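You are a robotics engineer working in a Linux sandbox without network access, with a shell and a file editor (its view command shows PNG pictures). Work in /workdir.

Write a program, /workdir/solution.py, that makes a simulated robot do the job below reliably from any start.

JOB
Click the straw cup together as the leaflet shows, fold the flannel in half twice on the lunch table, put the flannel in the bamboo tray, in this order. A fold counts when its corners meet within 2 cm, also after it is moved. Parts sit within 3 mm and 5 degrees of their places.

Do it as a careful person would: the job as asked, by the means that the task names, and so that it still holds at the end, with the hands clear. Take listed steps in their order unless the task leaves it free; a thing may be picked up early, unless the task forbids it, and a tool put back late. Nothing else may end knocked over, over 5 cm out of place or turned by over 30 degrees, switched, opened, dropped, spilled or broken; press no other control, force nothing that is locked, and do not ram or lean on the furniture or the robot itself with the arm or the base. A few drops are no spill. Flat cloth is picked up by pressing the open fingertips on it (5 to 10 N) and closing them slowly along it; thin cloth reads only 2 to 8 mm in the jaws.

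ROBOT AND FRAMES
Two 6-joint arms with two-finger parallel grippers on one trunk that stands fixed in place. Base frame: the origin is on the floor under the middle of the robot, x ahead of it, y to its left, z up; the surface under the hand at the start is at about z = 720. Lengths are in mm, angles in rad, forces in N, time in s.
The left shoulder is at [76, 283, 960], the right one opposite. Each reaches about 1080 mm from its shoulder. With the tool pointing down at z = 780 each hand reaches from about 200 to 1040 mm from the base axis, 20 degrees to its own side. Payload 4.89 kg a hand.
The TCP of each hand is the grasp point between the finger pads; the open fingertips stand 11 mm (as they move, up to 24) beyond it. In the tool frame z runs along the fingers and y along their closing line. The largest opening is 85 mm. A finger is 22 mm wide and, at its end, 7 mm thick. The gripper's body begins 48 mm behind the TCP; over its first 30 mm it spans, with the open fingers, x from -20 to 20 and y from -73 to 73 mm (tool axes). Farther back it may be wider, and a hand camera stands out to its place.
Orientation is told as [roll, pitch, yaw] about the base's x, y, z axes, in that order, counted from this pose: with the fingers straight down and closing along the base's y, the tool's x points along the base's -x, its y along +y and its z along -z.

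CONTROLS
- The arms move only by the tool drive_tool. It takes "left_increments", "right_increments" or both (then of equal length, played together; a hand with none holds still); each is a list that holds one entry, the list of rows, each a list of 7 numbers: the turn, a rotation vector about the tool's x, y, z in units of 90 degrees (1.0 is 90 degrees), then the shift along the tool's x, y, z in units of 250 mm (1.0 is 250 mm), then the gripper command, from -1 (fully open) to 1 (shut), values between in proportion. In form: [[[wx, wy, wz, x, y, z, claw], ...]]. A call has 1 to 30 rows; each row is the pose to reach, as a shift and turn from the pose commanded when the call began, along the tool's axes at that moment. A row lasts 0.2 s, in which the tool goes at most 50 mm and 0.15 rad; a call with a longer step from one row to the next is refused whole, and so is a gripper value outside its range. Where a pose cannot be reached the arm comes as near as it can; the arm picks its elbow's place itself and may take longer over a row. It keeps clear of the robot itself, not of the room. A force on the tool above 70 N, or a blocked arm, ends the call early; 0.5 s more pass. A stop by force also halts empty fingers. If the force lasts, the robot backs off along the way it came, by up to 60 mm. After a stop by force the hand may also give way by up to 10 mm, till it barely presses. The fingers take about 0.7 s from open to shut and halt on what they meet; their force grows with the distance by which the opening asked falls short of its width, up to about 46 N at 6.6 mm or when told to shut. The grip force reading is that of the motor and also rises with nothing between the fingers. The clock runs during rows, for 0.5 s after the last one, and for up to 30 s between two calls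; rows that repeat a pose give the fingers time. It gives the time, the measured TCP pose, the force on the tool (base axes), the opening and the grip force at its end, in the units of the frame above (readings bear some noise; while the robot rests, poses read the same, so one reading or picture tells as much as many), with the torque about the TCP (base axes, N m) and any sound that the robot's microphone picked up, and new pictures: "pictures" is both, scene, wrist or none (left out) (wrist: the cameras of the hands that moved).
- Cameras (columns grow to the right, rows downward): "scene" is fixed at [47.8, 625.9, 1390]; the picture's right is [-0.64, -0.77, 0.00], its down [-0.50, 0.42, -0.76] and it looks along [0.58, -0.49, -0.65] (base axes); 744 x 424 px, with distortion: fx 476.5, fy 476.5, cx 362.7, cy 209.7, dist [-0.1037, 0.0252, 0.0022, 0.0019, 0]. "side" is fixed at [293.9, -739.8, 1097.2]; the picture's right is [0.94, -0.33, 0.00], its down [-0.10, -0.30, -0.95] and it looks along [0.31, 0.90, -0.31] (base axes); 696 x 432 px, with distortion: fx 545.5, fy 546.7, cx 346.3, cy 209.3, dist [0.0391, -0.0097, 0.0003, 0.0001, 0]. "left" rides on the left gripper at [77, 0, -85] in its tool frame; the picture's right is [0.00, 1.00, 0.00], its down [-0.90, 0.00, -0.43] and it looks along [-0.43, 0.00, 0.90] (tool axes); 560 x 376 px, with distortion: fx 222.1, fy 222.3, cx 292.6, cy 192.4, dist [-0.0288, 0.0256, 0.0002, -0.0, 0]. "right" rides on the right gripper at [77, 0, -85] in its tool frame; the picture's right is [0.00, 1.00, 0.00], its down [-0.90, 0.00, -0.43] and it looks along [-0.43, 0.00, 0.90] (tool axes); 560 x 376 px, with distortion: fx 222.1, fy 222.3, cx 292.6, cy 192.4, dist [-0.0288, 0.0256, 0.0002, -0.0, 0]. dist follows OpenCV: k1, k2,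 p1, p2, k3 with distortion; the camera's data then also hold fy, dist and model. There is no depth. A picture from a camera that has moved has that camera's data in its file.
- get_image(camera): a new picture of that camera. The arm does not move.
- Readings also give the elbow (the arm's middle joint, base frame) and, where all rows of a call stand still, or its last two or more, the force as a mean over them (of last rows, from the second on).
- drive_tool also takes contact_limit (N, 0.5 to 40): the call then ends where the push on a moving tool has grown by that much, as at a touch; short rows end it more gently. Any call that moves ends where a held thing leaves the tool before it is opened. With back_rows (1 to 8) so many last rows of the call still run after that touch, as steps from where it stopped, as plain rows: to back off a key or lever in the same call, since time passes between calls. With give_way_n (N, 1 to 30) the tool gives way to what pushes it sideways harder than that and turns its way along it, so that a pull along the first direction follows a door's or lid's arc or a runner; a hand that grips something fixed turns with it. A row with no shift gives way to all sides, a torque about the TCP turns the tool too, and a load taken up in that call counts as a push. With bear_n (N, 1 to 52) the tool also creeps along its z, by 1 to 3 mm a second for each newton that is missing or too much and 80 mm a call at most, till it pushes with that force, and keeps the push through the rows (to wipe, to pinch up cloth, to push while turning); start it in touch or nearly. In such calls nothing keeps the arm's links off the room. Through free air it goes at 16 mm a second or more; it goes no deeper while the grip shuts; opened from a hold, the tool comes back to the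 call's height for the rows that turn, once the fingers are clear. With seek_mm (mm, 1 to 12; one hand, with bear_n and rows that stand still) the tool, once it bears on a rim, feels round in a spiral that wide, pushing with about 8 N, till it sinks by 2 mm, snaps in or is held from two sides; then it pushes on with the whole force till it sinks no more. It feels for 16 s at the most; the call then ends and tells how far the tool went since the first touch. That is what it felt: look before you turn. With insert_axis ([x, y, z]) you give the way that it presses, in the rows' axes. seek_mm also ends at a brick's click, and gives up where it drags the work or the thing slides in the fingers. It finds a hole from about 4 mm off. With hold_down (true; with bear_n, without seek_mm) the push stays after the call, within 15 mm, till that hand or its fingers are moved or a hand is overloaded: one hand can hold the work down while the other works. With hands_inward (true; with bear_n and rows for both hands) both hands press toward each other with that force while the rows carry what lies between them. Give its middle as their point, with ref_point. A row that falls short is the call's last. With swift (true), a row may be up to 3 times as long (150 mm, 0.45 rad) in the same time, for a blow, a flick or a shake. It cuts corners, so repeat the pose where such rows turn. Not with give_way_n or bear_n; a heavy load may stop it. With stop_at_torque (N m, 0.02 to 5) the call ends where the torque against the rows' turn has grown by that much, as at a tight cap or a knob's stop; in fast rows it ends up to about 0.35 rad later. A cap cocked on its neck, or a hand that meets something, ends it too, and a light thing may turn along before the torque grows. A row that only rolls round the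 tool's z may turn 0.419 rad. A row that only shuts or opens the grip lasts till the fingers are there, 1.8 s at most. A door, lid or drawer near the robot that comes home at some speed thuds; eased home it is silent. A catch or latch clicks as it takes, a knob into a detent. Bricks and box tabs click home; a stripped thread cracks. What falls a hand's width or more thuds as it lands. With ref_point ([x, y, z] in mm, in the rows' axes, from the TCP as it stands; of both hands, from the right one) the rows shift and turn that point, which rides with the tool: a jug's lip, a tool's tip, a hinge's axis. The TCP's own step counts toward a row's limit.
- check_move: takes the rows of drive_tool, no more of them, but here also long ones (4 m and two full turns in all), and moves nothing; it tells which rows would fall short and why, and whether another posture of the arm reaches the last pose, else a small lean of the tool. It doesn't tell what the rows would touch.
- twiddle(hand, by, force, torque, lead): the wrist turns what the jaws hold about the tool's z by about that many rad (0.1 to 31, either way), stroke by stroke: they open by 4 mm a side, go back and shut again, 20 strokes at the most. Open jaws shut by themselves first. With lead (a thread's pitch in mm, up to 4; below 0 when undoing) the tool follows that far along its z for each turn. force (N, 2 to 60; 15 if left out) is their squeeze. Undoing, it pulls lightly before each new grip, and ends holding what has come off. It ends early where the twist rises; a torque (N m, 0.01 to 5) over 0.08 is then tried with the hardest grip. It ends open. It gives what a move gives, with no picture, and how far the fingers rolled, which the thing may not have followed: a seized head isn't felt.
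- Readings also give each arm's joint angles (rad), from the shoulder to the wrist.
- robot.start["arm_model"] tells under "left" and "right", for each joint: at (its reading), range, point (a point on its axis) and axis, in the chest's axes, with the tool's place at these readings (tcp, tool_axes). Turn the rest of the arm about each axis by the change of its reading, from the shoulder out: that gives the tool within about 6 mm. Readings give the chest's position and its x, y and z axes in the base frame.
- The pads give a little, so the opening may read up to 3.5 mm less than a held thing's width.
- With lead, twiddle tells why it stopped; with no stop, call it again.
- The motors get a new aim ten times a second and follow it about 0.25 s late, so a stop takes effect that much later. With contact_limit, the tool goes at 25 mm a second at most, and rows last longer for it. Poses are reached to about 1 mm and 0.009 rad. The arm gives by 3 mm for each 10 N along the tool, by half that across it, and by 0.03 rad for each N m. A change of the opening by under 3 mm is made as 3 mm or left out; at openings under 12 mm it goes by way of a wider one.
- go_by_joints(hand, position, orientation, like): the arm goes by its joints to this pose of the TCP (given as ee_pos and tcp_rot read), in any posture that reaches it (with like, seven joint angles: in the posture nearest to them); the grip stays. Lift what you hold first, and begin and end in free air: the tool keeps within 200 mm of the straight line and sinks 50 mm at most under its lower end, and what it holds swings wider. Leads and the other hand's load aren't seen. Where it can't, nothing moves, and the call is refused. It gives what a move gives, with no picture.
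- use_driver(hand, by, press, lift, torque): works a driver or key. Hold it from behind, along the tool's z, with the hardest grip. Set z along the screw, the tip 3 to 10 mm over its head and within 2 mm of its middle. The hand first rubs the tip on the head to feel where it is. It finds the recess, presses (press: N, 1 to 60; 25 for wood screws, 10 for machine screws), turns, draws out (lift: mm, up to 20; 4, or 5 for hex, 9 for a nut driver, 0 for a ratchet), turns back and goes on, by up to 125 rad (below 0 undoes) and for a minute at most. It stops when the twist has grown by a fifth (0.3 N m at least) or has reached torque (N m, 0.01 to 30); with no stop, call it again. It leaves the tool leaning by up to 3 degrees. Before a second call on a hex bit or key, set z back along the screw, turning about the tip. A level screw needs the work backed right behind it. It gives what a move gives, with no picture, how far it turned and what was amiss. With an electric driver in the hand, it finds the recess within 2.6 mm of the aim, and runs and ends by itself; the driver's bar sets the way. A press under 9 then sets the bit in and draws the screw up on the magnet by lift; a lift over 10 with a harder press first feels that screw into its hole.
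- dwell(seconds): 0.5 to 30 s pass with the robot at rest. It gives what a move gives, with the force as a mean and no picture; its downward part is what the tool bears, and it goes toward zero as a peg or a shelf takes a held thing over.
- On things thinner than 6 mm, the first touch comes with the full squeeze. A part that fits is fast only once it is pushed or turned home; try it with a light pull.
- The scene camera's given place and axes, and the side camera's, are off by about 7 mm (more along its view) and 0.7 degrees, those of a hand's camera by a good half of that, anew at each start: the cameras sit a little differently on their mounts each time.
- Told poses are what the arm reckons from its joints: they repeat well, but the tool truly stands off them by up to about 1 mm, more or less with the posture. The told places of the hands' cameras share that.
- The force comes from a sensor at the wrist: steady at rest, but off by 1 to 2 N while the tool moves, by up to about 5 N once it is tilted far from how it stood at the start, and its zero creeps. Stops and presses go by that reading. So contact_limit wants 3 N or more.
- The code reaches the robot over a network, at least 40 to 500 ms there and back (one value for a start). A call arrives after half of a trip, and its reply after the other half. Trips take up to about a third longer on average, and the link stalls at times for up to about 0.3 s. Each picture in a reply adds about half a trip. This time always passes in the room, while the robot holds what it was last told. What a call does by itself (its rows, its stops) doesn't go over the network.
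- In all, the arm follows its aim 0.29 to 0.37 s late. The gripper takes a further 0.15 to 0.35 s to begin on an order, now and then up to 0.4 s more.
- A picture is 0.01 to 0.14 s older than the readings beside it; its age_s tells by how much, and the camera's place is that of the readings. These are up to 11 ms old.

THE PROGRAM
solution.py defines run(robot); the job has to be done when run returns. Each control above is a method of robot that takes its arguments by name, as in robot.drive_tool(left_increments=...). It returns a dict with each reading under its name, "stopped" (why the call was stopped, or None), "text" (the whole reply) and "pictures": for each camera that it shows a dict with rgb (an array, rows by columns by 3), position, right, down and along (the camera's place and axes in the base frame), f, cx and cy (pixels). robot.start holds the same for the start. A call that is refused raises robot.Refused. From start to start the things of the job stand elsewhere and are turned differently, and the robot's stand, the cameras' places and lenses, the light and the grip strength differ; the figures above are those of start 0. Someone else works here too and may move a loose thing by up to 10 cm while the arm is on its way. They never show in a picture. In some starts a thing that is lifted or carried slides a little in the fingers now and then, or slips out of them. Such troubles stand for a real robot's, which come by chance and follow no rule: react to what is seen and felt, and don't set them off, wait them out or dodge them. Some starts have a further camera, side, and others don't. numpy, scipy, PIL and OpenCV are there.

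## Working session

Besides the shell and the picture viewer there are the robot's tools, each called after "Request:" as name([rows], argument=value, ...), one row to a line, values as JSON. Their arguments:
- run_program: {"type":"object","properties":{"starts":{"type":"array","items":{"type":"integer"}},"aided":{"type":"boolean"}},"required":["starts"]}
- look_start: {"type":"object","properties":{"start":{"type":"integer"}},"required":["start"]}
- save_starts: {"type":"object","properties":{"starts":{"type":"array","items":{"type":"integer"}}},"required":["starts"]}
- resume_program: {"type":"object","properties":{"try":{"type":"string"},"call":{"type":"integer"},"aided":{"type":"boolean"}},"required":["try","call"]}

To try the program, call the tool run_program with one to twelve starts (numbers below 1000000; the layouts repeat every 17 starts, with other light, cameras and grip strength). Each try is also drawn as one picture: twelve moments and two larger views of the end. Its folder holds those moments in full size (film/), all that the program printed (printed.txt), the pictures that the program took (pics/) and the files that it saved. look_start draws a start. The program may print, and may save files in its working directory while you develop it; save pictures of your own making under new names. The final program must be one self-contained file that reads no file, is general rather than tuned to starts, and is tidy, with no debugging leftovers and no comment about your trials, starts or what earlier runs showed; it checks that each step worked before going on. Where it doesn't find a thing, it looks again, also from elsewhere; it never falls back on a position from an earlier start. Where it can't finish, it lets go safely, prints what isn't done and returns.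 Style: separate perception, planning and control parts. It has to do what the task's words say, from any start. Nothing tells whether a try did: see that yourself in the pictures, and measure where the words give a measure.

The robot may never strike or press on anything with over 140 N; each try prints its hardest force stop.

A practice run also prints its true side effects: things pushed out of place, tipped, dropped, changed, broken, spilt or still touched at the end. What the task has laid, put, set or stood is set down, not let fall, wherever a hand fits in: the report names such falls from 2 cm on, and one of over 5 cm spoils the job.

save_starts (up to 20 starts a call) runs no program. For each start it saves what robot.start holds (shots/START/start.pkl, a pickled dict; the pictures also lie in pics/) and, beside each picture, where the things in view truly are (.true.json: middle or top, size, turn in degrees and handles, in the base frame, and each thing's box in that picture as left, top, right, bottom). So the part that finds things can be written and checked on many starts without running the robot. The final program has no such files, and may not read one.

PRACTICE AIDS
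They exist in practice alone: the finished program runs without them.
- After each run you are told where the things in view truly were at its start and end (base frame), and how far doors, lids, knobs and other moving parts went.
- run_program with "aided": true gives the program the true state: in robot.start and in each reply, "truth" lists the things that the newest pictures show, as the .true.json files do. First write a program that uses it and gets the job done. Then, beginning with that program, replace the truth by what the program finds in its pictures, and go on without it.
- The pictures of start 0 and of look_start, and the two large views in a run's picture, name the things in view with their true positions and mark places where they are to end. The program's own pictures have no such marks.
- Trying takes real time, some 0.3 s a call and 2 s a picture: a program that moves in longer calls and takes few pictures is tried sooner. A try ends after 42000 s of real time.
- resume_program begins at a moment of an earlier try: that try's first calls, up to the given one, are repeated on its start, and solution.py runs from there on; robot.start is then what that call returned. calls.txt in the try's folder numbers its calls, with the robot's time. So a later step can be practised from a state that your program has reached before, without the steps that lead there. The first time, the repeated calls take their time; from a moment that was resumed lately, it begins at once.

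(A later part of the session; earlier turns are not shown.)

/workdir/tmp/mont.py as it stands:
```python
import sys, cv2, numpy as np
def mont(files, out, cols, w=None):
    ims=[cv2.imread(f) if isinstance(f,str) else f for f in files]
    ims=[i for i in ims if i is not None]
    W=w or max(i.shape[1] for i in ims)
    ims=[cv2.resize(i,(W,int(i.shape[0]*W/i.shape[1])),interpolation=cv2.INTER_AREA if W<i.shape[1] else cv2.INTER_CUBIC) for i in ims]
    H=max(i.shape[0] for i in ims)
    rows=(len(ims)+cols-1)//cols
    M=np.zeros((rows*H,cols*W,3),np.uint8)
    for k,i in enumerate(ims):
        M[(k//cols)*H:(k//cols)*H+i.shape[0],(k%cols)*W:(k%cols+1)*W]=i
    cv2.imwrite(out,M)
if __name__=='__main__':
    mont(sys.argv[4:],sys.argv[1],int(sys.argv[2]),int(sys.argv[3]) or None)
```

```bash
cd /workdir && cat tmp/dbg.py tmp/cuponly.py tmp/drop.py tmp/sum.sh tmp/ed.py; cat tmp/plib.py tmp/ev.py tmp/t11.py tmp/cases.py
```

```text
# ======== debugging tail ========
import time as _time, builtins as _b, traceback as _tb
np.set_printoptions(precision=1, suppress=True, linewidth=250)
_T = {}; _T0 = _time.time(); _RIG = []
_TN = dict(holder='holder', liner='liner', band='band', lid='lid', straw='blue', mouthpiece='mouth', cover='green')
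def log(*a):
    with open('log.txt', 'a') as f: _b.print(*a, file=f)
def _truth(n):
    return next((t for k, t in _T.items() if n in k), None)
def _l(v, d=1): return np.round(np.asarray(v, float), d).tolist()
def _fmt(x):
    if isinstance(x, Kind): return x.name
    if isinstance(x, Body):
        t = _truth(_TN[x.kind.name]); s = f'{x.kind.name} mid {_l(x.middle)} ax {_l(x.axis, 3)}'
        if t and np.linalg.norm(x.foot) > 250:
            s += f" ERR {_l(x.point(36 if x.kind is HOLDER else x.kind.height / 2) - np.array(t['centre']) + 720 * Z)} tilt {x.tilt:.0f}/{t['tilt']}"
        return s
    if isinstance(x, Way): return f'Way({_l(x.place)} yaw {attitude(x.axes, 0)[1]:.0f} lean {angle_between(-Z, x.axes[:, 2]):.0f})'
    if isinstance(x, Patch): return f'Patch(whole {x.whole} area {x.area / 292 ** 2:.3f} c {_l(x.centre[:2], 0)} hd {x.heading:.1f} sides {_l(x.sides(), 0)} rag {x.raggedness():.0f} corners {_l(x.corners()[:, :2], 0)})'
    if isinstance(x, Rectangle): return f'Rect({_l(x.centre)} {x.heading})'
    if isinstance(x, Tip): return f'Tip({_l(x.place[:2], 0)} {heading(x.inward):.0f} f{x.fault:.0f})'
    if isinstance(x, (tuple, list)): return '(' + ', '.join(_fmt(y) for y in x) + ')'
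    if isinstance(x, np.ndarray): return str(_l(x))
    if isinstance(x, float): return f'{x:.2f}'
    if isinstance(x, Arm): return x.side
    if isinstance(x, (int, bool, str, type(None), np.bool_)): return str(x)
    return '.'
def _cloth(tag):
    t = _truth('flannel')
    if t:
        C = np.array(t['own_corners']); log(f'   CLOTH {tag}', _l(C - 720 * Z, 0), 'open', t['lies_open'], 'top', t['top_z'] - 720, 'c', t['centre'][:2], 'max', round(max(distance(a, b) for a in C for b in C)))
def _trace(owner, name, after=None):
    f = owner[name] if isinstance(owner, dict) else getattr(owner, name)
    def g(*a, **k):
        if not isinstance(owner, dict): log(f'>> {name}', *(_fmt(x) for x in a[1:]))
        try: r = f(*a, **k)
        except Trouble as e:
            log(f'!! {name}: {e}'); raise
        if r is not None or isinstance(owner, dict): log(f'<< {name}', _fmt(a[0]) if isinstance(owner, dict) else '', _fmt(r))
        if after: after(a, r)
        return r
    if isinstance(owner, dict): owner[name] = g
    else: setattr(owner, name, g)
_play = Rig._play
def _play2(s, poses, **o):
    r = _play(s, poses, **o); R = s.readings
    for t in R.get('truth', []): _T[t['name']] = t
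    extra = ' | '.join(l for l in R['text'].split('\n') if not any(k in l.split(':')[0] for k in ('time_s', 'ee_pos', 'tcp_rot', 'contact_force', 'mean force', 'ft_torque', 'finger_gap', 'grip_force', 'joint angles', 'elbow', 'joints allow', 'chest', 'stops so far', 'stopped')))
    for a, w in poses.items():
        log(f"   {R['time_s']} {a.side[0]} n{len(w)} {_l(w[-1].place)} > {_l(a.tcp)} y{a.yaw:.0f} l{angle_between(-Z, a.tool_axes[:, 2]):.0f} F{_l(a.force)} g{a.gap}/{R[a.side + '_grip_force']}", *o.values(), (r or '')[:75], extra)
    return r
Rig._play = _play2
def _parts(a, r):
    for n, k in _TN.items():
        t = _truth(k)
        if t: log('   TRUE', n, _l(np.array(t['centre']) - 720 * Z, 0), t['yaw'], t['tilt'], _l(np.array(t['foot_top_z']) - 720, 0))
def _one(a, r):
    k = a[1].kind if isinstance(a[1], Body) else a[1]; arm = a[0].arm
    if isinstance(r, Body): log('   HELD', _fmt(r.carried(arm.tcp, arm.tool_axes)))
    else: log('   SEEN', _fmt(a[0].scene.bodies[k]))
def _surveyed(a, r):
    s = a[0].scene; t = _truth('lunch'); log('   EDGE', s.edge, t and s.edge - t['top'][0], 'board', _fmt(s.board), _truth('board') and _truth('board')['centre'], 'mount', _l(a[0].arm.camera.mount * [1, 1, 1, 57, 57, 57], 2), 'table', a[0].rig.table_height)
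    for b in s.bodies.values(): log('   SEEN', _fmt(b))
_ag = agreement
def _ag2(b, views, lowest=None):
    import sys
    r = _ag(b, views, lowest)
    if sys._getframe(1).f_code.co_name in ('sight_cup', 'is_still_there'): log(f'   AGREE {r:.2f}', _fmt(b))
    return r
agreement = _ag2
for _n in ('search', 'search_seated', 'find_flannel', 'find_rectangle'): _trace(globals(), _n)
_trace(Lookout, 'survey', _surveyed); _trace(Lookout, 'take_stock', _surveyed); _trace(CupJob, 'bring_over_cup', _one); _trace(CupJob, 'assemble', _parts); _trace(Lookout, 'sight_cup', _one)
for _n in ('look_closely', 'search_widely'): _trace(Lookout, _n)
for _n in ('reach_for', 'move_holder', 'pick_up', 'lower_into_cup', 'press_from_above', 'add', 'put_back', 'lay_aside'): _trace(CupJob, _n)
for _n in ('let_go', 'feel_for_hole', 'press'): _trace(Arm, _n)
_trace(FlannelJob, 'observe', lambda a, r: _cloth('seen'))
for _n in ('corners_to_lift', 'spread', 'fold_once', 'fold_again', 'put_in_tray', 'scoop_up', 'pinch'): _trace(FlannelJob, _n)
_trace(FlannelJob, 'find_tray', lambda a, r: log('   TRUE tray', _truth('bamboo') and (_truth('bamboo')['centre'], _truth('bamboo')['yaw'] % 90)))
_run = run
def run(robot):
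    for t in robot.start.get('truth', []): _T[t['name']] = t
    try: _MAIN(robot)
    except Exception: log(_tb.format_exc()); raise
    finally: log('REAL', round(_time.time() - _T0))
_MAIN = _run
FlannelJob.fold = lambda s: None
FlannelJob.put_in_tray = lambda s: None
_bring = CupJob.bring_over_cup; _run2 = _MAIN; _DROPS = []
def _MAIN(robot):
    global _rng
    h = int(abs(robot.start['left_ee_pos'][0] * 10 + robot.start['pictures']['right']['f'] * 100)); _rng = np.random.default_rng(h)
    _DROPS.extend(_rng.choice([LINER, LID, STRAW, STRAW, STRAW, MOUTHPIECE, COVER, COVER, BAND], _NDROP, replace=False)); log('DROPS', _fmt(_DROPS))
    _run2(robot)
def _bring2(s, held):
    if held.kind in _DROPS:
        _DROPS.remove(held.kind); arm = s.arm; f = _rng.uniform(0, 1)
        level = s.scene.cup_top + 18 + held.foot[2] + 10; goal = s.scene.cup + 77 * X
        arm.go(Way(at(arm.aim.place, max(level, arm.aim.place[2] + 60))), step=30)
        arm.go(Way(at(arm.aim.place + f * (goal - arm.aim.place), arm.aim.place[2])), Way(opening=held.kind.opening), step=30, lenient=True)
        arm.go(Way(), hold=3, lenient=True); log('DROPPED', held.kind.name, f)
        raise Trouble('test drop')
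    return _bring(s, held)
CupJob.bring_over_cup = _bring2
_NDROP = 1
#!/bin/bash
# summary of a batch's cup logs
for d in /workdir/runs/$1_start*; do echo "== $(basename $d) $(grep -h '^DROPS\|^REAL' $d/log.txt | tr '\n' ' ') $(grep -h EDGE $d/log.txt | head -1 | sed 's/.*mount/mount/')"
python3 - $d/log.txt <<'P'
import sys,re
L=open(sys.argv[1]).read().split('\n'); out=[]; last=None
for i,l in enumerate(L):
    if l.startswith('>> add'): out.append('|'+l[7:])
    elif l.startswith('!!'):
        m=l.split(': ',1)[1]
        if m!=last: out.append(f'[{i+1}:{m.replace("a move was stopped: stopped in ","").replace("(right hand): the ","")[:46]}]')
        last=m; continue
    elif l.startswith('DROPPED'): out.append('DROP')
    elif l.startswith('>> take_stock'): out.append('stock')
    elif l.startswith('>> feel'): out.append('seek')
    elif l.startswith('>> lay_aside'): out.append('aside')
    elif l.startswith('>> press_from'): out.append('top')
    elif l.startswith('<< lower_into_cup  False'): out.append('rim')
    elif l.startswith('   AGREE') and float(l.split()[1])<.45: out.append(f'ag{l.split()[1]}{l.split()[2][:2]}')
    elif l.startswith('<< look_closely'):
        m=re.search(r'ERR \[(.*)\] tilt (\d+)/(\d+)',l)
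        if m:
            e=[float(x) for x in m[1].split(',')]
            if max(map(abs,e))>2.6 or abs(int(m[2])-int(m[3]))>5: out.append(f'ERR{i+1}{e}t{m[2]}/{m[3]}')
            elif int(m[3])>5: out.append(f't{m[3]}')
    elif 'Traceback' in l: out.append('CRASH')
    if 'heard' in l: out.append(l.split('heard: ')[-1][:5])
    if l.startswith('>>'): last=None
print('  ',' '.join(out))
P
done
def sub(f,a,b,n=1):
    f='/workdir/'+f; s=open(f).read(); assert s.count(a)>=1,(f,a); assert n is None or s.count(a)==n,(f,a,s.count(a)); open(f,'w').write(s.replace(a,b))
def cut(f,a,b,new):
    f='/workdir/'+f; s=open(f).read(); i=s.index(a); j=s.index(b,i+1) if b else len(s); open(f,'w').write(s[:i]+new+s[j:])
import sys,json,time,glob,os,re
sys.path.insert(0,'/workdir/tmp'); sys.path.insert(0,'/workdir')
src=''.join(open(f).read() for f in sorted(glob.glob('/workdir/src/[a-y]_*.py')))
open('/workdir/tmp/lib.py','w').write(src)
from lib import *
from mont import mont
np.set_printoptions(precision=2,suppress=True,linewidth=200)
CAM_AT=np.array([77,0,-85.]); CAM_AX=np.array([[0,1,0],[-.9034,0,-.4288],[-.4288,0,.9034]]).T
def loadview(path,cam,gap=85,table=720):
    d=json.load(open(path.replace('.png','.json'))); d['rgb']=cv2.imread(path)[:,:,::-1]
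    A=np.array([d['right'],d['down'],d['along']]).T; u,_,v=np.linalg.svd(A@CAM_AX.T); R=u@v
    return View(d,cam,table,np.array(d['position'])-table*Z-R@CAM_AT,R,gap)
def bgr(view): return np.ascontiguousarray((view.rgb[...,::-1]*200).clip(0,255).astype(np.uint8))
def crop(view,body,size=300,edges=True,lowest=0):
    q=view.project(body.surface()); m=(q.min(0)+q.max(0))/2; h=(q.max(0)-q.min(0)).max()/2+10; S=size/2/h
    M=np.array([[S,0,size/2-S*m[0]],[0,S,size/2-S*m[1]]]); im=cv2.warpAffine(bgr(view),M,(size,size),flags=cv2.INTER_CUBIC)
    L=outline(body,view,lowest)
    for u,o in zip(L.pixels@M[:,:2].T+M[:,2],L.outer): cv2.circle(im,tuple(int(v*16) for v in u),14,(0,0,255) if o else (255,0,255),-1,cv2.LINE_AA,4)
    if edges:
        for u in find_edges(body,view,1.2,lowest)[1]@M[:,:2].T+M[:,2]: cv2.circle(im,tuple(int(v*16) for v in u),10,(0,255,0),-1,cv2.LINE_AA,4)
    return im
ALL=(HOLDER,)+PARTS
TN=dict(holder='holder',liner='liner',band='band',lid='lid',straw='blue',mouthpiece='mouth',cover='green')
from plib import *
def events(run):
    """log lines with the pictures taken so far and a camera as calibrated"""
    d=f'/workdir/runs/{run}/'; L=open(d+'log.txt').read().split('\n')
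    pics=sorted(p for p in glob.glob(d+'pics/*.png') if not os.path.basename(p).startswith('000')); k=0; out=[]; taken=[]
    m=[l for l in L if 'EDGE' in l]; mount=np.array(eval(re.search(r'mount (\[.*?\])',m[0])[1]))/[1,1,1,57,57,57] if m else np.zeros(6)
    for i,l in enumerate(L):
        if re.match(r'   [\d.]+ [lr] n',l) and ' wrist' in l:
            taken=taken+[(pics[k],float(re.search(r' g([\d.]+)/',l)[1]))]; k+=1
        out.append((i+1,l,taken))
    assert k==len(pics),(k,len(pics))
    cam=Camera(); loadview(pics[0],cam); cam.mount=mount
    return out,cam
def views(taken,n,cam): return [loadview(p,cam,g) for p,g in taken[-n:]]
def body_of(l):
    m=re.search(r'(\w+) mid (\[.*?\]) ax (\[.*?\])',l); k=next(k for k in ALL if k.name==m[1]); ax=unit(eval(m[3])); return Body(k,np.array(eval(m[2]))-ax*k.height/2,ax)
def err_of(l): return np.array(eval(re.search(r'ERR (\[.*?\])',l)[1]))
from cases import *
kinds=sys.argv[1].split(','); limit=int(sys.argv[2])
for run in sys.argv[3:]:
    out=[]
    for i,k,V,truth,tilt,l in cases(run,kinds,limit):
        t0=time.time(); b=search(k,V,lambda p: abs(p[0]-truth[0])<280 and abs(p[1]-truth[1])<350)
        out.append(f'{i}{k.name[:2]}n{len(V)}:'+('NONE' if b is None else f'{distance(b.middle,truth):.0f}/{b.middle[2]-truth[2]:.0f} t{b.tilt:.0f}/{tilt} {agreement(b,V):.2f}'))
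    print(run[4:],' | '.join(out),flush=True)
from ev import *
def cases(run,kinds,limit=3,lying=None):
    E,cam=events(run); n_of={}
    for j,(i,l,t) in enumerate(E):
        m=re.match(r'<< search (\w+) ',l)
        if not m or m[1] not in kinds: continue
        near=sorted((abs(jj-j)+(1000 if any(x[1].startswith(('DROPPED','>> bring','>> lay')) for x in E[min(j,jj):max(j,jj)]) else 0),jj) for jj,e in enumerate(E) if f'{m[1]} mid' in e[1] and 'ERR' in e[1] and abs(jj-j)<150)
        if not near or near[0][0]>1000: continue
        tl=E[near[0][1]][1]; truth=body_of(tl).middle-err_of(tl); tilt=int(re.search(r'tilt \d+/(\d+)',tl)[1])
        if m[1]=='holder': truth[2]=23
        if lying is not None and lying!=(tilt>40): continue
        ctx=next(e[1] for e in E[j::-1] if e[1].startswith('>> ')); cal=any('EDGE' in e[1] for e in E[:j])
        n=2 if 'look_closely' in ctx else 1 if 'widely' in ctx else 3 if cal or any(' g14' in e[1] or ' g13' in e[1] for e in E[:j]) else 2
        key=(m[1],n,cal)
        n_of[key]=n_of.get(key,0)+1
        if n_of[key]>limit: continue
        c=cam
        if not cal: c=Camera(); c.gains=cam.gains
        V=views(t,n,c); k=next(k for k in ALL if k.name==m[1])
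        if max(v.clear[tuple(np.clip(v.project(truth)[::-1],0,v.size[::-1]-1).astype(int))] for v in V)==0: continue
        yield i,k,V,truth,tilt,l
```

```bash
cd /workdir && ls runs | tail -15; ls runs/017_start2/pics | head -8; python3 tmp/mont.py tmp/m.png 4 480 $(for s in 1 2 3 5 6 7 8 9; do ls runs/017_start$s/pics/*right.png | sed -n 2,3p; done)
```

```text
014_start9
015_start0
016_start0
016_start10
016_start4
017_start1
017_start10
017_start14
017_start2
017_start3
017_start5
017_start6
017_start7
017_start8
017_start9
000_left.json
000_left.png
000_right.json
000_right.png
000_scene.json
000_scene.png
000_side.json
000_side.png
```

View /workdir/tmp/m.png

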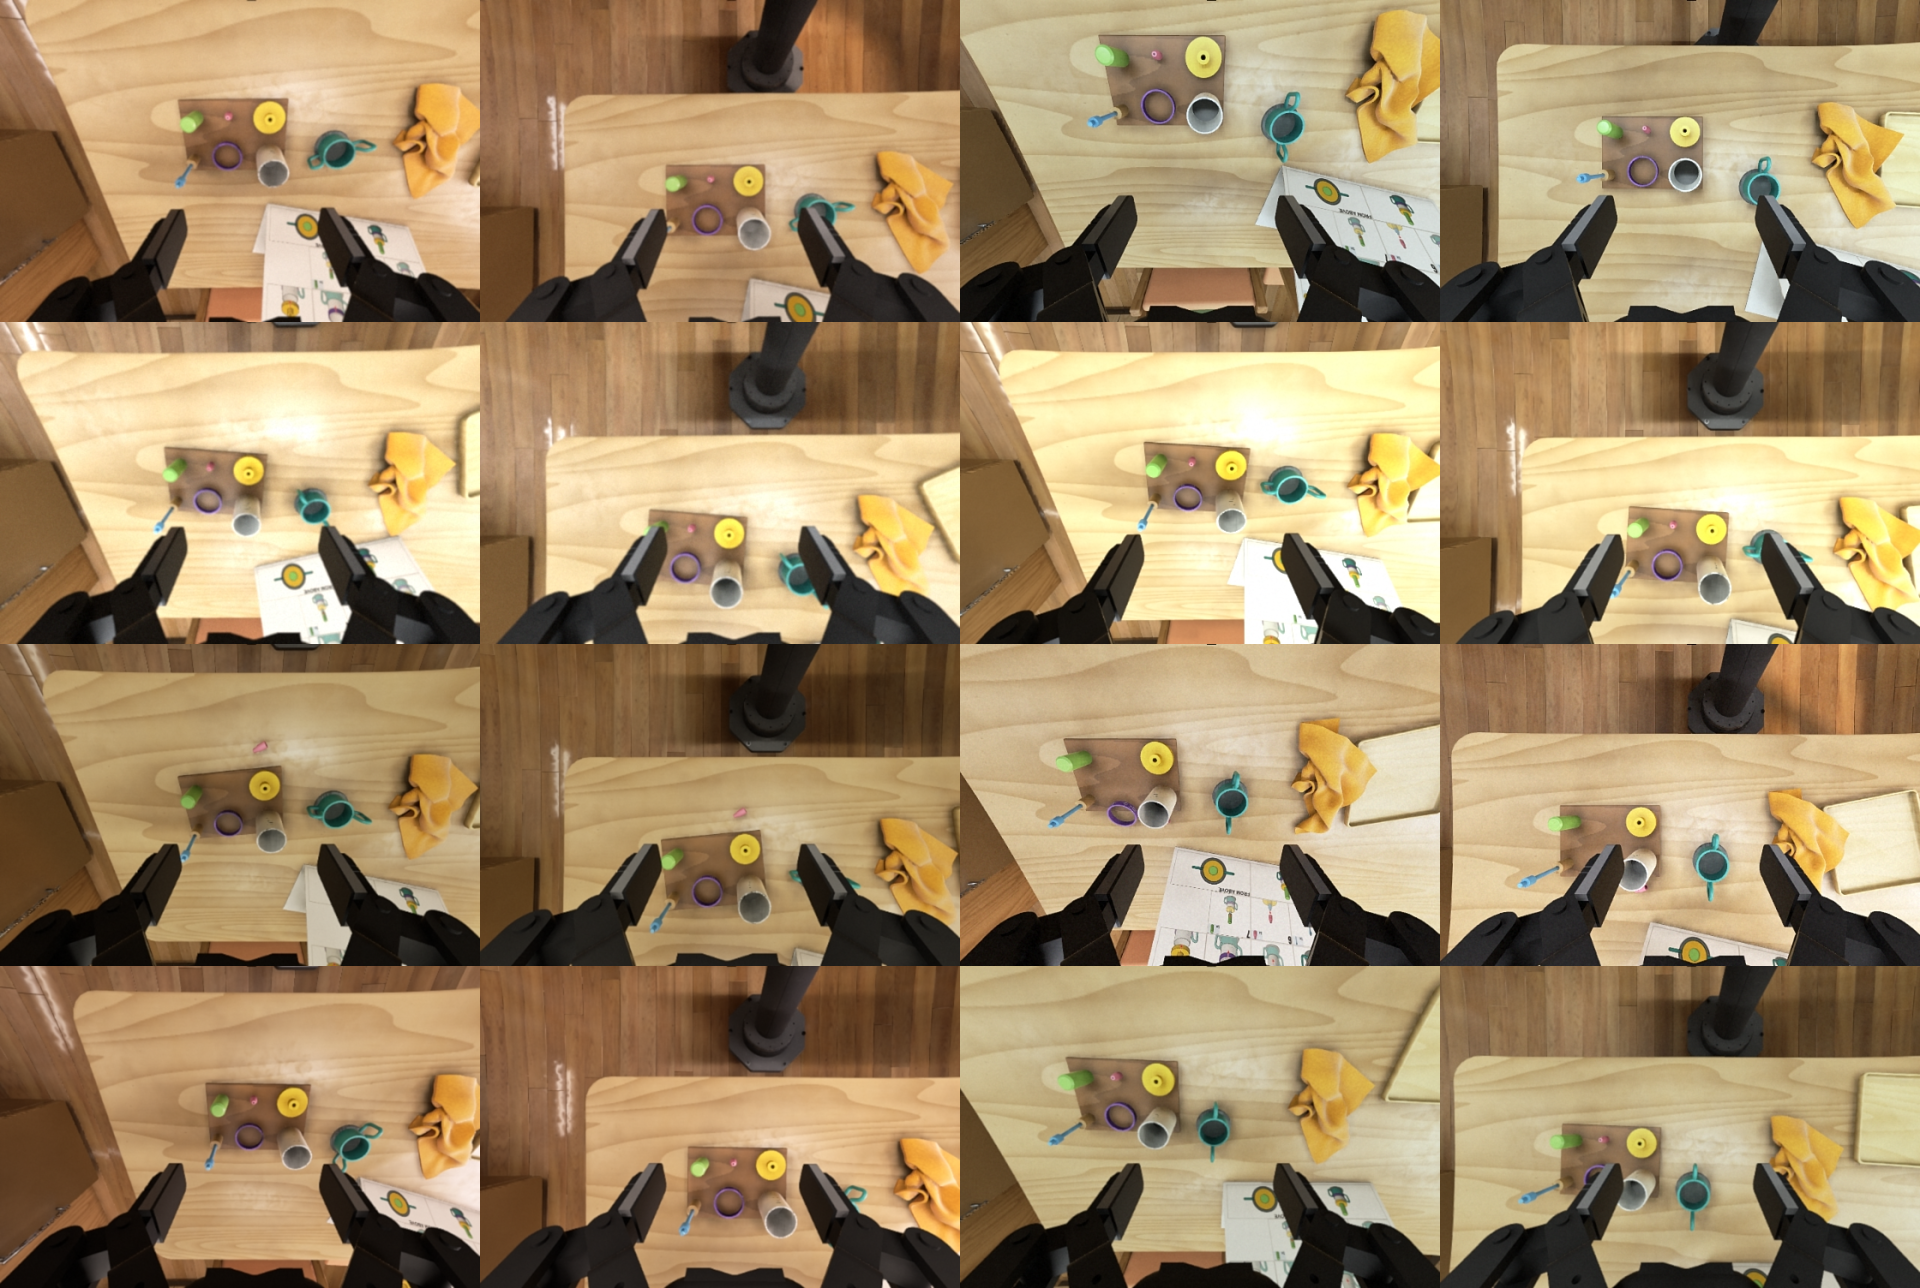

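```bash
cd /workdir && grep -n "out of reach" runs/017_*/log.txt | cut -c1-330 | head -20; grep -n "refused" runs/017_*/log.txt | cut -c1-200 | head -5; tmp/sum.sh 017
```

```text
runs/017_start1/log.txt:93:   136.3 r n18 [765.7, 302.4, 112.9] > [734.0, 196.4, 153.6] y130 l0 F[0.4, -0.5, 0.5] g82.2/0.2 wrist  right hand out of reach, approached as far as the arm can: row 13 (row 13: joint 3 at its end (1 is at the shoulder); short by 24.0 mm and 0.017 rad)
runs/017_start1/log.txt:94:   137.6 r n5 [821.2, 249.0, 112.9] > [735.6, 196.1, 152.4] y130 l1 F[0.3, -0.1, -0.2] g82.2/0.0 wrist  right hand out of reach, approached as far as the arm can: row 1 (row 1: joint 3 at its end (1 is at the shoulder); short by 35.0 mm and 0.0 rad)
runs/017_start1/log.txt:97:   139.2 r n24 [632.0, -206.7, 245.0] > [734.2, 195.2, 172.9] y130 l1 F[0.1, -0.2, -0.1] g82.2/0.1  right hand out of reach, approached as far as the arm can: row 1 (row 1: joint 3 at its end (1 is at the shoulder); short by 11.0 mm and 0.0 rad)
runs/017_start1/log.txt:106:   142.1 r n2 [734.2, 195.2, 215.0] > [733.0, 194.1, 184.4] y130 l1 F[-0.1, -0.2, -0.2] g85.0/0.1  right hand out of reach, approached as far as the arm can: row 1 (row 1: joint 3 at its end (1 is at the shoulder); short by 10.0 mm and 0.0 rad)
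runs/017_start1/log.txt:108:   143.3 r n23 [631.4, -207.2, 245.0] > [732.1, 193.1, 195.0] y130 l1 F[0.5, -0.7, -0.3] g85.0/0.0  right hand out of reach, approached as far as the arm can: row 1 (row 1: joint 3 at its end (1 is at the shoulder); short by 19.0 mm and 0.0 rad)
runs/017_start1/log.txt:113:   146.2 r n1 [732.1, 193.1, 215.0] > [730.8, 192.3, 204.8] y130 l2 F[0.3, 0.0, -0.8] g85.0/0.0  right hand out of reach, approached as far as the arm can: row 1 (row 1: joint 3 at its end (1 is at the shoulder); short by 10.0 mm and 0.0 rad)
runs/017_start1/log.txt:115:   147.4 r n22 [630.9, -207.6, 245.0] > [730.0, 191.3, 214.5] y130 l2 F[0.6, -0.2, -0.9] g85.0/0.1  right hand out of reach, approached as far as the arm can: row 1 (row 1: joint 3 at its end (1 is at the shoulder); short by 31.0 mm and 0.0 rad)
runs/017_start1/log.txt:122:   151.4 r n22 [630.8, -207.8, 245.0] > [728.5, 189.8, 224.4] y130 l2 F[0.7, -0.2, -0.5] g85.0/0.1  right hand out of reach, approached as far as the arm can: row 1 (row 1: joint 3 at its end (1 is at the shoulder); short by 20.0 mm and 0.0 rad)
runs/017_start1/log.txt:127:   152.8 r n22 [630.4, -208.1, 245.0] > [727.4, 188.8, 234.7] y130 l2 F[0.0, -0.6, -0.6] g85.0/0.1  right hand out of reach, approached as far as the arm can: row 1 (row 1: joint 3 at its end (1 is at the shoulder); short by 11.0 mm and 0.0 rad)
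runs/017_start1/log.txt:162:   192.8 r n20 [753.3, 312.9, 111.5] > [716.3, 220.9, 124.1] y131 l0 F[0.0, -0.4, -0.2] g82.2/0.1 wrist  right hand out of reach, approached as far as the arm can: row 15 (row 15: joint 3 at its end (1 is at the shoulder); short by 10.0 mm and 0.0 rad)
runs/017_start1/log.txt:163:   194.2 r n5 [808.7, 259.5, 111.5] > [718.6, 220.9, 124.2] y131 l0 F[0.2, -0.3, -0.3] g82.2/0.1 wrist  right hand out of reach, approached as far as the arm can: row 1 (row 1: joint 3 at its end (1 is at the shoulder); short by 32.0 mm and 0.0 rad)
runs/017_start1/log.txt:166:   195.8 r n25 [626.7, -205.6, 245.0] > [716.9, 219.6, 143.5] y131 l1 F[0.1, -0.4, -0.5] g82.2/0.1  right hand out of reach, approached as far as the arm can: row 1 (row 1: joint 3 at its end (1 is at the shoulder); short by 21.0 mm and 0.0 rad)
runs/017_start1/log.txt:175:   198.7 r n3 [716.9, 219.6, 215.0] > [715.9, 218.7, 157.2] y131 l1 F[0.2, 0.0, -0.3] g85.0/0.0  right hand out of reach, approached as far as the arm can: row 1 (row 1: joint 3 at its end (1 is at the shoulder); short by 11.0 mm and 0.0 rad)
runs/017_start1/log.txt:180:   201.6 r n3 [715.9, 218.7, 215.0] > [714.0, 217.0, 176.2] y131 l1 F[0.3, 0.3, -0.5] g85.0/0.2  right hand out of reach, approached as far as the arm can: row 2 (row 2: joint 3 at its end (1 is at the shoulder); short by 20.0 mm and 0.0 rad)
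runs/017_start3/log.txt:95:   142.1 r n18 [878.4, 211.1, 109.1] > [822.9, 78.6, 157.0] y101 l0 F[0.3, 0.1, 0.1] g82.5/0.1 wrist  right hand out of reach, approached as far as the arm can: row 12 (row 12: joint 3 at its end (1 is at the shoulder); short by 17.0 mm and 0.0 rad)
runs/017_start3/log.txt:96:   143.3 r n5 [895.4, 136.0, 109.1] > [823.4, 79.3, 155.5] y101 l0 F[0.5, 0.0, -0.1] g82.5/0.1 wrist  right hand out of reach, approached as far as the arm can: row 1 (row 1: joint 3 at its end (1 is at the shoulder); short by 33.0 mm and 0.0 rad)
runs/017_start3/log.txt:99:   145.0 r n23 [677.6, -317.2, 245.0] > [822.9, 78.2, 168.0] y101 l1 F[0.4, 0.2, 0.1] g82.5/0.0  right hand out of reach, approached as far as the arm can: row 1 (row 1: joint 3 at its end (1 is at the shoulder); short by 32.0 mm and 0.0 rad)
runs/017_start3/log.txt:108:   147.8 r n2 [822.9, 78.2, 215.0] > [821.6, 77.8, 179.5] y101 l1 F[0.4, 0.3, 0.1] g85.2/0.0  right hand out of reach, approached as far as the arm can: row 1 (row 1: joint 3 at its end (1 is at the shoulder); short by 12.0 mm and 0.0 rad)
runs/017_start3/log.txt:110:   148.9 r n23 [677.4, -317.4, 245.0] > [820.8, 76.9, 189.4] y101 l1 F[0.2, -0.1, -0.2] g85.2/0.1  right hand out of reach, approached as far as the arm can: row 1 (row 1: joint 3 at its end (1 is at the shoulder); short by 22.0 mm and 0.0 rad)
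runs/017_start3/log.txt:115:   151.7 r n2 [820.8, 76.9, 215.0] > [819.3, 76.7, 202.1] y101 l1 F[0.4, 0.1, -0.5] g85.2/0.0  right hand out of reach, approached as far as the arm can: row 2 (row 2: joint 3 at its end (1 is at the shoulder); short by 13.0 mm and 0.0 rad)
runs/017_start1/log.txt:98:!! take_stock: a move was refused: the rows must be a list of 1 to 30 entries
runs/017_start1/log.txt:99:!! look_closely: a move was refused: the rows must be a list of 1 to 30 entries
runs/017_start1/log.txt:100:!! reach_for: a move was refused: the rows must be a list of 1 to 30 entries
runs/017_start1/log.txt:101:!! pick_up: a move was refused: the rows must be a list of 1 to 30 entries
runs/017_start1/log.txt:102:!! add: a move was refused: the rows must be a list of 1 to 30 entries
== 017_start1 DROPS (cover) REAL 576  mount [-0.85, -5.62, -4.29, -0.17, 0.27, 0.14] table 720.0
   |liner stock stock [98:a move was refused: the rows must be a list of] stock [109:a move was refused: the rows must be a list of] stock [116:a move was refused: the rows must be a list of] stock [123:a move was refused: the rows must be a list of] stock [128:a move was refused: the rows must be a list of] stock |liner stock [167:a move was refused: the rows must be a list of] [176:a move was refused: the rows must be a list of]
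== 017_start10 DROPS (straw) REAL 1953  mount [-0.36, 0.97, -10.26, -0.59, -0.21, -0.12] table 720.0
   |liner t12 |band |lid snap |straw thud DROP [194:test drop] stock |straw t88 ag0.35st seek rim seek rim seek rim [287:the straw catches on the rim] stock |straw t88 ag0.36st top |mouthpiece snap |cover snap
== 017_start14 DROPS (straw) REAL 4020  mount [-5.34, -2.08, -1.89, 0.1, -0.17, -0.01] table 720.0
   |liner |band |lid snap |straw thud DROP [192:test drop] stock |straw ERR227[1.1, 3.9, -16.5]t90/88 ag0.13st stock ERR254[1.1, 3.8, -16.0]t90/88 ag0.15st stock ERR281[1.1, 3.5, -15.4]t90/88 ag0.17st stock [305:the straw does not stay where it is seen] stock |straw t88 ag0.31st seek rim seek rim seek rim [405:the straw catches on the rim] stock |straw ERR441[0.1, 2.2, -9.4]t90/88 ag0.20st stock ERR468[1.0, 4.4, -16.8]t90/88 ag0.17st stock ERR495[0.0, 2.4, -10.9]t87/88 ag0.25st stock [518:the straw does not stay where it is seen] stock |straw t88 ag0.34st seek rim seek rim seek rim [614:the straw catches on the rim] stock |straw t88 ag0.35st seek rim seek rim top |mouthpiece t102 seek snap |cover seek snap
== 017_start2 DROPS (cover) REAL 133  
   [31:the holder or the board with the parts is nowh] [60:the holder or the board with the parts is nowh]
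== 017_start3 DROPS (cover) REAL 698  mount [-0.56, -3.31, -1.8, 0.0, -0.07, -0.01] table 720.0
   |liner stock stock [100:a move was refused: the rows must be a list of] stock [111:a move was refused: the rows must be a list of] stock [118:a move was refused: the rows must be a list of] stock [125:a move was refused: the rows must be a list of] stock [130:a move was refused: the rows must be a list of] stock |liner ERR167[-219.0, -259.8, -17.2]t86/0 ag0.17li stock stock [199:a move was refused: the rows must be a list of] [208:a move was refused: the rows must be a list of]
== 017_start5 DROPS (lid) REAL 5382  mount [-1.26, -5.51, 2.43, 0.12, 0.31, 0.15] table 720.0
   |liner stock ERR96[-200.7, -251.7, -17.3]t96/0 ag0.33li [103:the liner is not between the fingers] stock |liner ERR143[-205.2, -292.8, -18.5]t86/0 ag0.22li stock ERR173[-205.7, -288.9, -18.3]t87/0 ag0.13li stock ERR203[-202.8, -285.6, -22.9]t78/0 ag0.19li stock [229:the liner does not stay where it is seen] stock |liner ERR268[-216.3, -283.6, -18.6]t85/0 ag0.10li stock stock stock stock ERR374[-197.7, -264.5, -21.8]t92/0 ag0.41li [381:the liner is not between the fingers] stock |liner ERR421[-216.8, -287.1, -17.3]t91/0 ag0.21li stock ERR451[-199.7, -279.1, -18.1]t106/0 ag0.32li [458:the liner is not between the fingers] stock |liner stock stock ERR553[-217.6, -308.1, -18.0]t85/0 ag0.11li stock ERR583[-209.8, -313.5, -20.7]t80/0 ag0.22li stock [609:the liner does not stay where it is seen] stock |liner stock stock stock |band |lid DROP [812:test drop] stock |lid ERR842[-0.3, 0.5, 8.0]t0/180 stock ERR869[-0.2, 0.4, 8.0]t0/180 stock ERR896[-0.1, 0.5, 8.0]t0/180 stock [919:the lid does not stay where it is seen] stock |lid ERR950[-0.2, 0.2, 8.0]t0/180 stock ERR977[-1.1, 0.5, 8.0]t0/180 stock ERR1004[-0.3, 0.2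, 8.0]t0/180 stock [1027:the lid does not stay where it is seen] stock |lid ERR1058[-0.8, 0.9, 8.0]t0/180 stock ERR1085[-1.4, 0.1, 8.0]t0/180 stock ERR1112[-0.9, 0.2, 8.0]t0/180 stock [1135:the lid does not stay where it is seen] stock |lid ERR1166[-1.0, 0.4, 8.0]t0/180 stock ERR1193[-0.9, 0.5, 8.0]t0/180 stock ERR1220[-0.7, 0.6, 8.0]t0/180 stock [1243:the lid does not stay where it is seen] stock |lid ERR1274[-0.7, 0.4, 8.0]t0/180 stock ERR1301[-0.7, 0.3, 8.0]t0/180 stock ERR1328[-0.6, 0.5, 8.0]t0/180 stock [1351:the lid does not stay where it is seen] [1356:the lid does not stay where it is seen]
== 017_start6 DROPS (straw) REAL 4667  mount [1.61, -0.32, 2.88, 0.2, -0.12, -0.07] table 720.0
   [51:row 20 held thing left the tool; the commanded] stock |liner |band |lid snap |straw thud DROP [235:test drop] stock |straw ERR271[-0.5, -1.7, -12.4]t78/88 aside [283:a move was refused: the rows must be a list of] stock |straw t88 seek rim seek rim seek rim [381:the straw catches on the rim] stock |straw t88 seek rim seek rim top |mouthpiece ERR505[0.9, 0.7, -3.6]t69/102 [525:the mouthpiece met nothing where the cup shoul] [528:the mouthpiece met nothing where the cup shoul] stock |mouthpiece ERR563[1.6, 1.1, 0.8]t72/90 seek rim seek rim seek rim [626:the mouthpiece catches on the rim] stock |mouthpiece ERR662[0.6, 0.9, 0.5]t72/90 seek rim seek rim seek rim [718:the mouthpiece catches on the rim] stock |mouthpiece t90 top snap |cover snap
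== 017_start7 DROPS (lid) REAL 3050  mount [-0.95, -0.96, 1.81, -0.32, 0.2, 0.1] table 720.0
   |liner |band t13 |lid ag0.30li stock thud DROP [189:test drop] stock |lid ag0.00li stock seek snap |straw ag0.21st stock seek rim seek rim seek rim [386:the straw catches on the rim] stock |straw ERR423[-0.5, 0.2, -5.5]t88/88 aside ERR440[0.2, -0.7, -2.7]t86/88 seek rim seek rim seek rim [501:the straw catches on the rim] stock |straw [544:the straw is nowhere to be seen] stock |straw [588:the straw is nowhere to be seen] stock |straw [632:the straw is nowhere to be seen] stock |straw [676:the straw is nowhere to be seen] [683:the straw is nowhere to be seen]
== 017_start8 DROPS (cover) REAL 1812  mount [-0.93, 0.75, -1.04, -0.34, -0.04, -0.01] table 720.0
   |liner |band |lid snap |straw seek rim seek rim seek rim [254:the straw catches on the rim] stock |straw t88 seek rim seek rim seek rim [346:the straw catches on the rim] stock |straw ERR385[-1.2, 1.0, -2.8]t93/93 stock [392:a move was refused: the rows must be a list of] stock [402:a move was refused: the rows must be a list of] stock [409:a move was refused: the rows must be a list of] stock [416:a move was refused: the rows must be a list of] [421:a move was refused: the rows must be a list of]
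== 017_start9 DROPS (mouthpiece) REAL 3346  mount [1.72, -0.08, -3.56, -0.25, 0.1, 0.05] table 720.0
   [51:row 1 held thing left the tool; the commanded ] stock stock |liner |band |lid ag0.40li seek snap |straw ag0.26st stock seek rim seek rim seek rim [349:the straw catches on the rim] stock |straw ERR386[0.8, 1.2, -3.6]t91/92 seek thud [409:the straw has slipped out of the fingers] stock |straw t88 seek rim top |mouthpiece thud DROP [525:test drop] stock |mouthpiece ERR555[-0.5, -0.1, 1.5]t93/102 top snap |cover seek rim snap
```

```bash
cd /workdir && for s in 8 9 7; do echo == $s; awk '/>> add straw/{c++} c==1' runs/017_start$s/log.txt | grep -v "TRUE\|search\|EDGE" | cut -c1-210 | sed -n '1,200p' | grep -n "HELD\|SEEN straw\|SEEN lid\|look_closely straw\|AGREE\|lower_into\|feel\| 12 4 \|seek\|felt" | head -24; done
```

```text
== 8
4:>> look_closely straw
11:   AGREE 0.65 straw mid [741.6, -292.0, 70.0] ax [-0.017, 0.015, 1.0] ERR [0.6, -0.0, 0.0] tilt 1/0
18:   AGREE 0.79 lid mid [543.4, -370.8, 103.0] ax [0.0, 0.0, 1.0] ERR [-0.6, 0.2, 0.0] tilt 0/0
20:   SEEN lid mid [543.4, -370.8, 103.0] ax [0.0, 0.0, 1.0] ERR [-0.6, 0.2, 0.0] tilt 0/0
22:   HELD straw mid [620.9, -372.1, 196.3] ax [-0.013, 0.037, 0.999] ERR [1.9, -0.1, 0.3] tilt 2/1
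23:>> lower_into_cup straw mid [-2.0, -1.5, 61.8] ax [0.027, 0.037, -0.999]
30:>> feel_for_hole
31:   240.6 r n3 [543.8, -372.3, 241.3] > [544.7, -371.9, 239.6] y0 l3 F[-0.1, -0.6, 9.4] g15.6/33.3 12 4 [-0.029995500202495657, -0.03597602921754365, 0.9989023952766058]  the right tool went since the first touc
33:<< lower_into_cup  False
38:   AGREE 0.91 lid mid [543.3, -370.0, 103.0] ax [0.0, 0.0, 1.0] ERR [-0.7, 1.0, 0.0] tilt 0/0
40:   SEEN lid mid [543.3, -370.0, 103.0] ax [0.0, 0.0, 1.0] ERR [-0.7, 1.0, 0.0] tilt 0/0
42:   HELD straw mid [617.1, -365.5, 195.7] ax [0.019, -0.018, 1.0] ERR [2.1, -0.5, -1.3] tilt 2/4
43:>> lower_into_cup straw mid [-2.0, -0.7, 61.6] ax [0.013, 0.022, -1.0]
50:>> feel_for_hole
51:   270.1 r n3 [542.5, -370.2, 239.9] > [542.2, -370.9, 238.7] y0 l1 F[-0.2, -0.4, 6.7] g15.6/32.8 12 4 [-0.015999317342071412, -0.022995028542657246, 0.9996075482442649]  the right tool went since the first tou
53:<< lower_into_cup  False
58:   AGREE 0.92 lid mid [543.3, -370.2, 103.0] ax [0.0, 0.0, 1.0] ERR [-0.7, 0.8, 0.0] tilt 0/0
60:   SEEN lid mid [543.3, -370.2, 103.0] ax [0.0, 0.0, 1.0] ERR [-0.7, 0.8, 0.0] tilt 0/0
62:   HELD straw mid [620.5, -367.7, 195.2] ax [0.013, -0.007, 1.0] ERR [2.5, -0.7, -1.8] tilt 1/3
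63:>> lower_into_cup straw mid [-2.0, -0.2, 61.0] ax [0.003, 0.016, -1.0]
69:>> feel_for_hole
70:   298.7 r n3 [542.6, -371.2, 238.7] > [542.4, -371.9, 237.6] y-0 l1 F[0.3, 0.5, 8.8] g15.6/32.7 12 4 [-0.006999942833473393, -0.016998764700260478, 0.9998310071202001]  the right tool went since the first touc
72:<< lower_into_cup  False
92:   SEEN lid mid [542.7, -370.4, 103.0] ax [0.0, 0.0, 1.0] ERR [-0.3, 0.6, 0.0] tilt 0/0
== 9
4:>> look_closely straw
11:   AGREE 0.26 straw mid [687.7, -490.6, 70.0] ax [-0.012, 0.005, 1.0] ERR [1.7, 0.4, 0.0] tilt 1/0
19:   SEEN straw mid [687.5, -490.3, 69.1] ax [-0.018, 0.004, 1.0] ERR [1.5, 0.7, -0.9] tilt 1/0
24:   SEEN lid mid [494.1, -561.9, 103.0] ax [0.0, 0.0, 1.0] ERR [0.1, 0.1, 0.0] tilt 0/0
25:>> look_closely straw
32:   AGREE 0.66 straw mid [686.8, -489.6, 70.0] ax [-0.011, -0.019, 1.0] ERR [0.8, 1.4, 0.0] tilt 1/0
39:   AGREE 0.75 lid mid [494.4, -561.3, 103.0] ax [0.0, 0.0, 1.0] ERR [0.4, 0.7, 0.0] tilt 0/0
41:   SEEN lid mid [494.4, -561.3, 103.0] ax [0.0, 0.0, 1.0] ERR [0.4, 0.7, 0.0] tilt 0/0
43:   HELD straw mid [568.5, -581.9, 197.2] ax [0.0, 0.001, 1.0] ERR [1.5, -0.9, 0.2] tilt 0/1
44:>> lower_into_cup straw mid [-1.0, 0.0, 62.1] ax [0.005, -0.0, -1.0]
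51:>> feel_for_hole
52:   413.5 r n3 [493.7, -560.6, 241.7] > [494.1, -560.5, 240.2] y-15 l0 F[1.2, -0.1, 9.9] g15.6/39.2 12 4 [-0.003999989333341866, 0.0009999918333453417, 0.9999915000147085]  the right tool went since the first to
54:<< lower_into_cup  False
59:   AGREE 0.74 lid mid [494.3, -561.5, 103.0] ax [0.0, 0.0, 1.0] ERR [0.3, 0.5, 0.0] tilt 0/0
61:   SEEN lid mid [494.3, -561.5, 103.0] ax [0.0, 0.0, 1.0] ERR [0.3, 0.5, 0.0] tilt 0/0
63:   HELD straw mid [568.6, -581.7, 196.2] ax [0.009, 0.016, 1.0] ERR [1.6, -0.7, -0.8] tilt 1/2
64:>> lower_into_cup straw mid [-1.2, -0.6, 62.0] ax [0.003, 0.018, -1.0]
71:>> feel_for_hole
72:   445.1 r n3 [493.3, -563.2, 240.2] > [493.1, -562.7, 239.3] y-15 l1 F[1.3, -0.4, 8.3] g15.6/38.7 12 4 [-0.0019999986666669333, -0.020998414537134753, 0.9997775085449063]  the right tool went since the first t
74:<< lower_into_cup  False
79:   AGREE 0.76 lid mid [494.3, -561.2, 103.0] ax [0.0, 0.0, 1.0] ERR [0.3, 0.8, 0.0] tilt 0/0
81:   SEEN lid mid [494.3, -561.2, 103.0] ax [0.0, 0.0, 1.0] ERR [0.3, 0.8, 0.0] tilt 0/0
83:   HELD straw mid [569.5, -580.1, 195.5] ax [0.01, 0.01, 1.0] ERR [2.5, -1.1, -1.5] tilt 1/3
84:>> lower_into_cup straw mid [-1.4, -0.9, 61.9] ax [0.0, 0.03, -1.0]
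== 7
4:>> look_closely straw
11:   AGREE 0.21 straw mid [695.4, -491.6, 70.0] ax [-0.005, 0.019, 1.0] ERR [0.4, -1.6, 0.0] tilt 1/0
19:   SEEN straw mid [695.7, -491.5, 69.2] ax [-0.012, 0.005, 1.0] ERR [0.7, -1.5, -0.8] tilt 1/0
24:   SEEN lid mid [493.9, -574.1, 103.0] ax [0.0, 0.0, 1.0] ERR [-1.1, -1.1, 0.0] tilt 0/0
25:>> look_closely straw
32:   AGREE 0.61 straw mid [695.1, -490.1, 70.0] ax [-0.003, -0.016, 1.0] ERR [0.1, -0.1, 0.0] tilt 1/0
39:   AGREE 0.93 lid mid [494.2, -573.8, 103.0] ax [0.0, 0.0, 1.0] ERR [-0.8, -0.8, 0.0] tilt 0/0
41:   SEEN lid mid [494.2, -573.8, 103.0] ax [0.0, 0.0, 1.0] ERR [-0.8, -0.8, 0.0] tilt 0/0
43:   HELD straw mid [569.0, -594.2, 196.1] ax [-0.005, -0.015, 1.0] ERR [1.0, -0.2, 0.1] tilt 1/1
44:>> lower_into_cup straw mid [-0.9, 0.4, 62.4] ax [-0.001, -0.016, -1.0]
48:>> feel_for_hole
49:   459.0 r n3 [493.2, -573.2, 241.2] > [493.8, -573.6, 240.2] y-15 l1 F[1.0, 0.4, 8.8] g15.6/40.0 12 4 [0.00499997916669271, 0.013999367677229696, 0.9998895028516757]  the right tool went since the first touch:
51:<< lower_into_cup  False
56:   AGREE 0.93 lid mid [493.0, -573.4, 103.0] ax [0.0, 0.0, 1.0] ERR [-1.0, -0.4, 0.0] tilt 0/0
58:   SEEN lid mid [493.0, -573.4, 103.0] ax [0.0, 0.0, 1.0] ERR [-1.0, -0.4, 0.0] tilt 0/0
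60:   HELD straw mid [568.7, -597.0, 195.8] ax [0.012, 0.007, 1.0] ERR [2.7, -1.0, -0.2] tilt 1/3
61:>> lower_into_cup straw mid [-1.1, -0.1, 61.7] ax [-0.005, -0.002, -1.0]
68:>> feel_for_hole
69:   490.8 r n3 [491.9, -573.2, 240.3] > [492.0, -574.0, 239.4] y-15 l1 F[1.4, 0.3, 9.0] g15.6/39.8 12 4 [0.006999942833473393, 0.006999771335574258, 0.9999510008003281]  the right tool went since the first touch
71:<< lower_into_cup  False
76:   AGREE 0.93 lid mid [492.9, -573.1, 103.0] ax [0.0, 0.0, 1.0] ERR [-0.1, -0.1, 0.0] tilt 0/0
78:   SEEN lid mid [492.9, -573.1, 103.0] ax [0.0, 0.0, 1.0] ERR [-0.1, -0.1, 0.0] tilt 0/0
80:   HELD straw mid [569.0, -594.5, 196.1] ax [0.016, -0.004, 1.0] ERR [4.0, -1.5, -0.9] tilt 1/4
81:>> lower_into_cup straw mid [-1.1, -0.3, 61.0] ax [-0.014, -0.002, -1.0]
```

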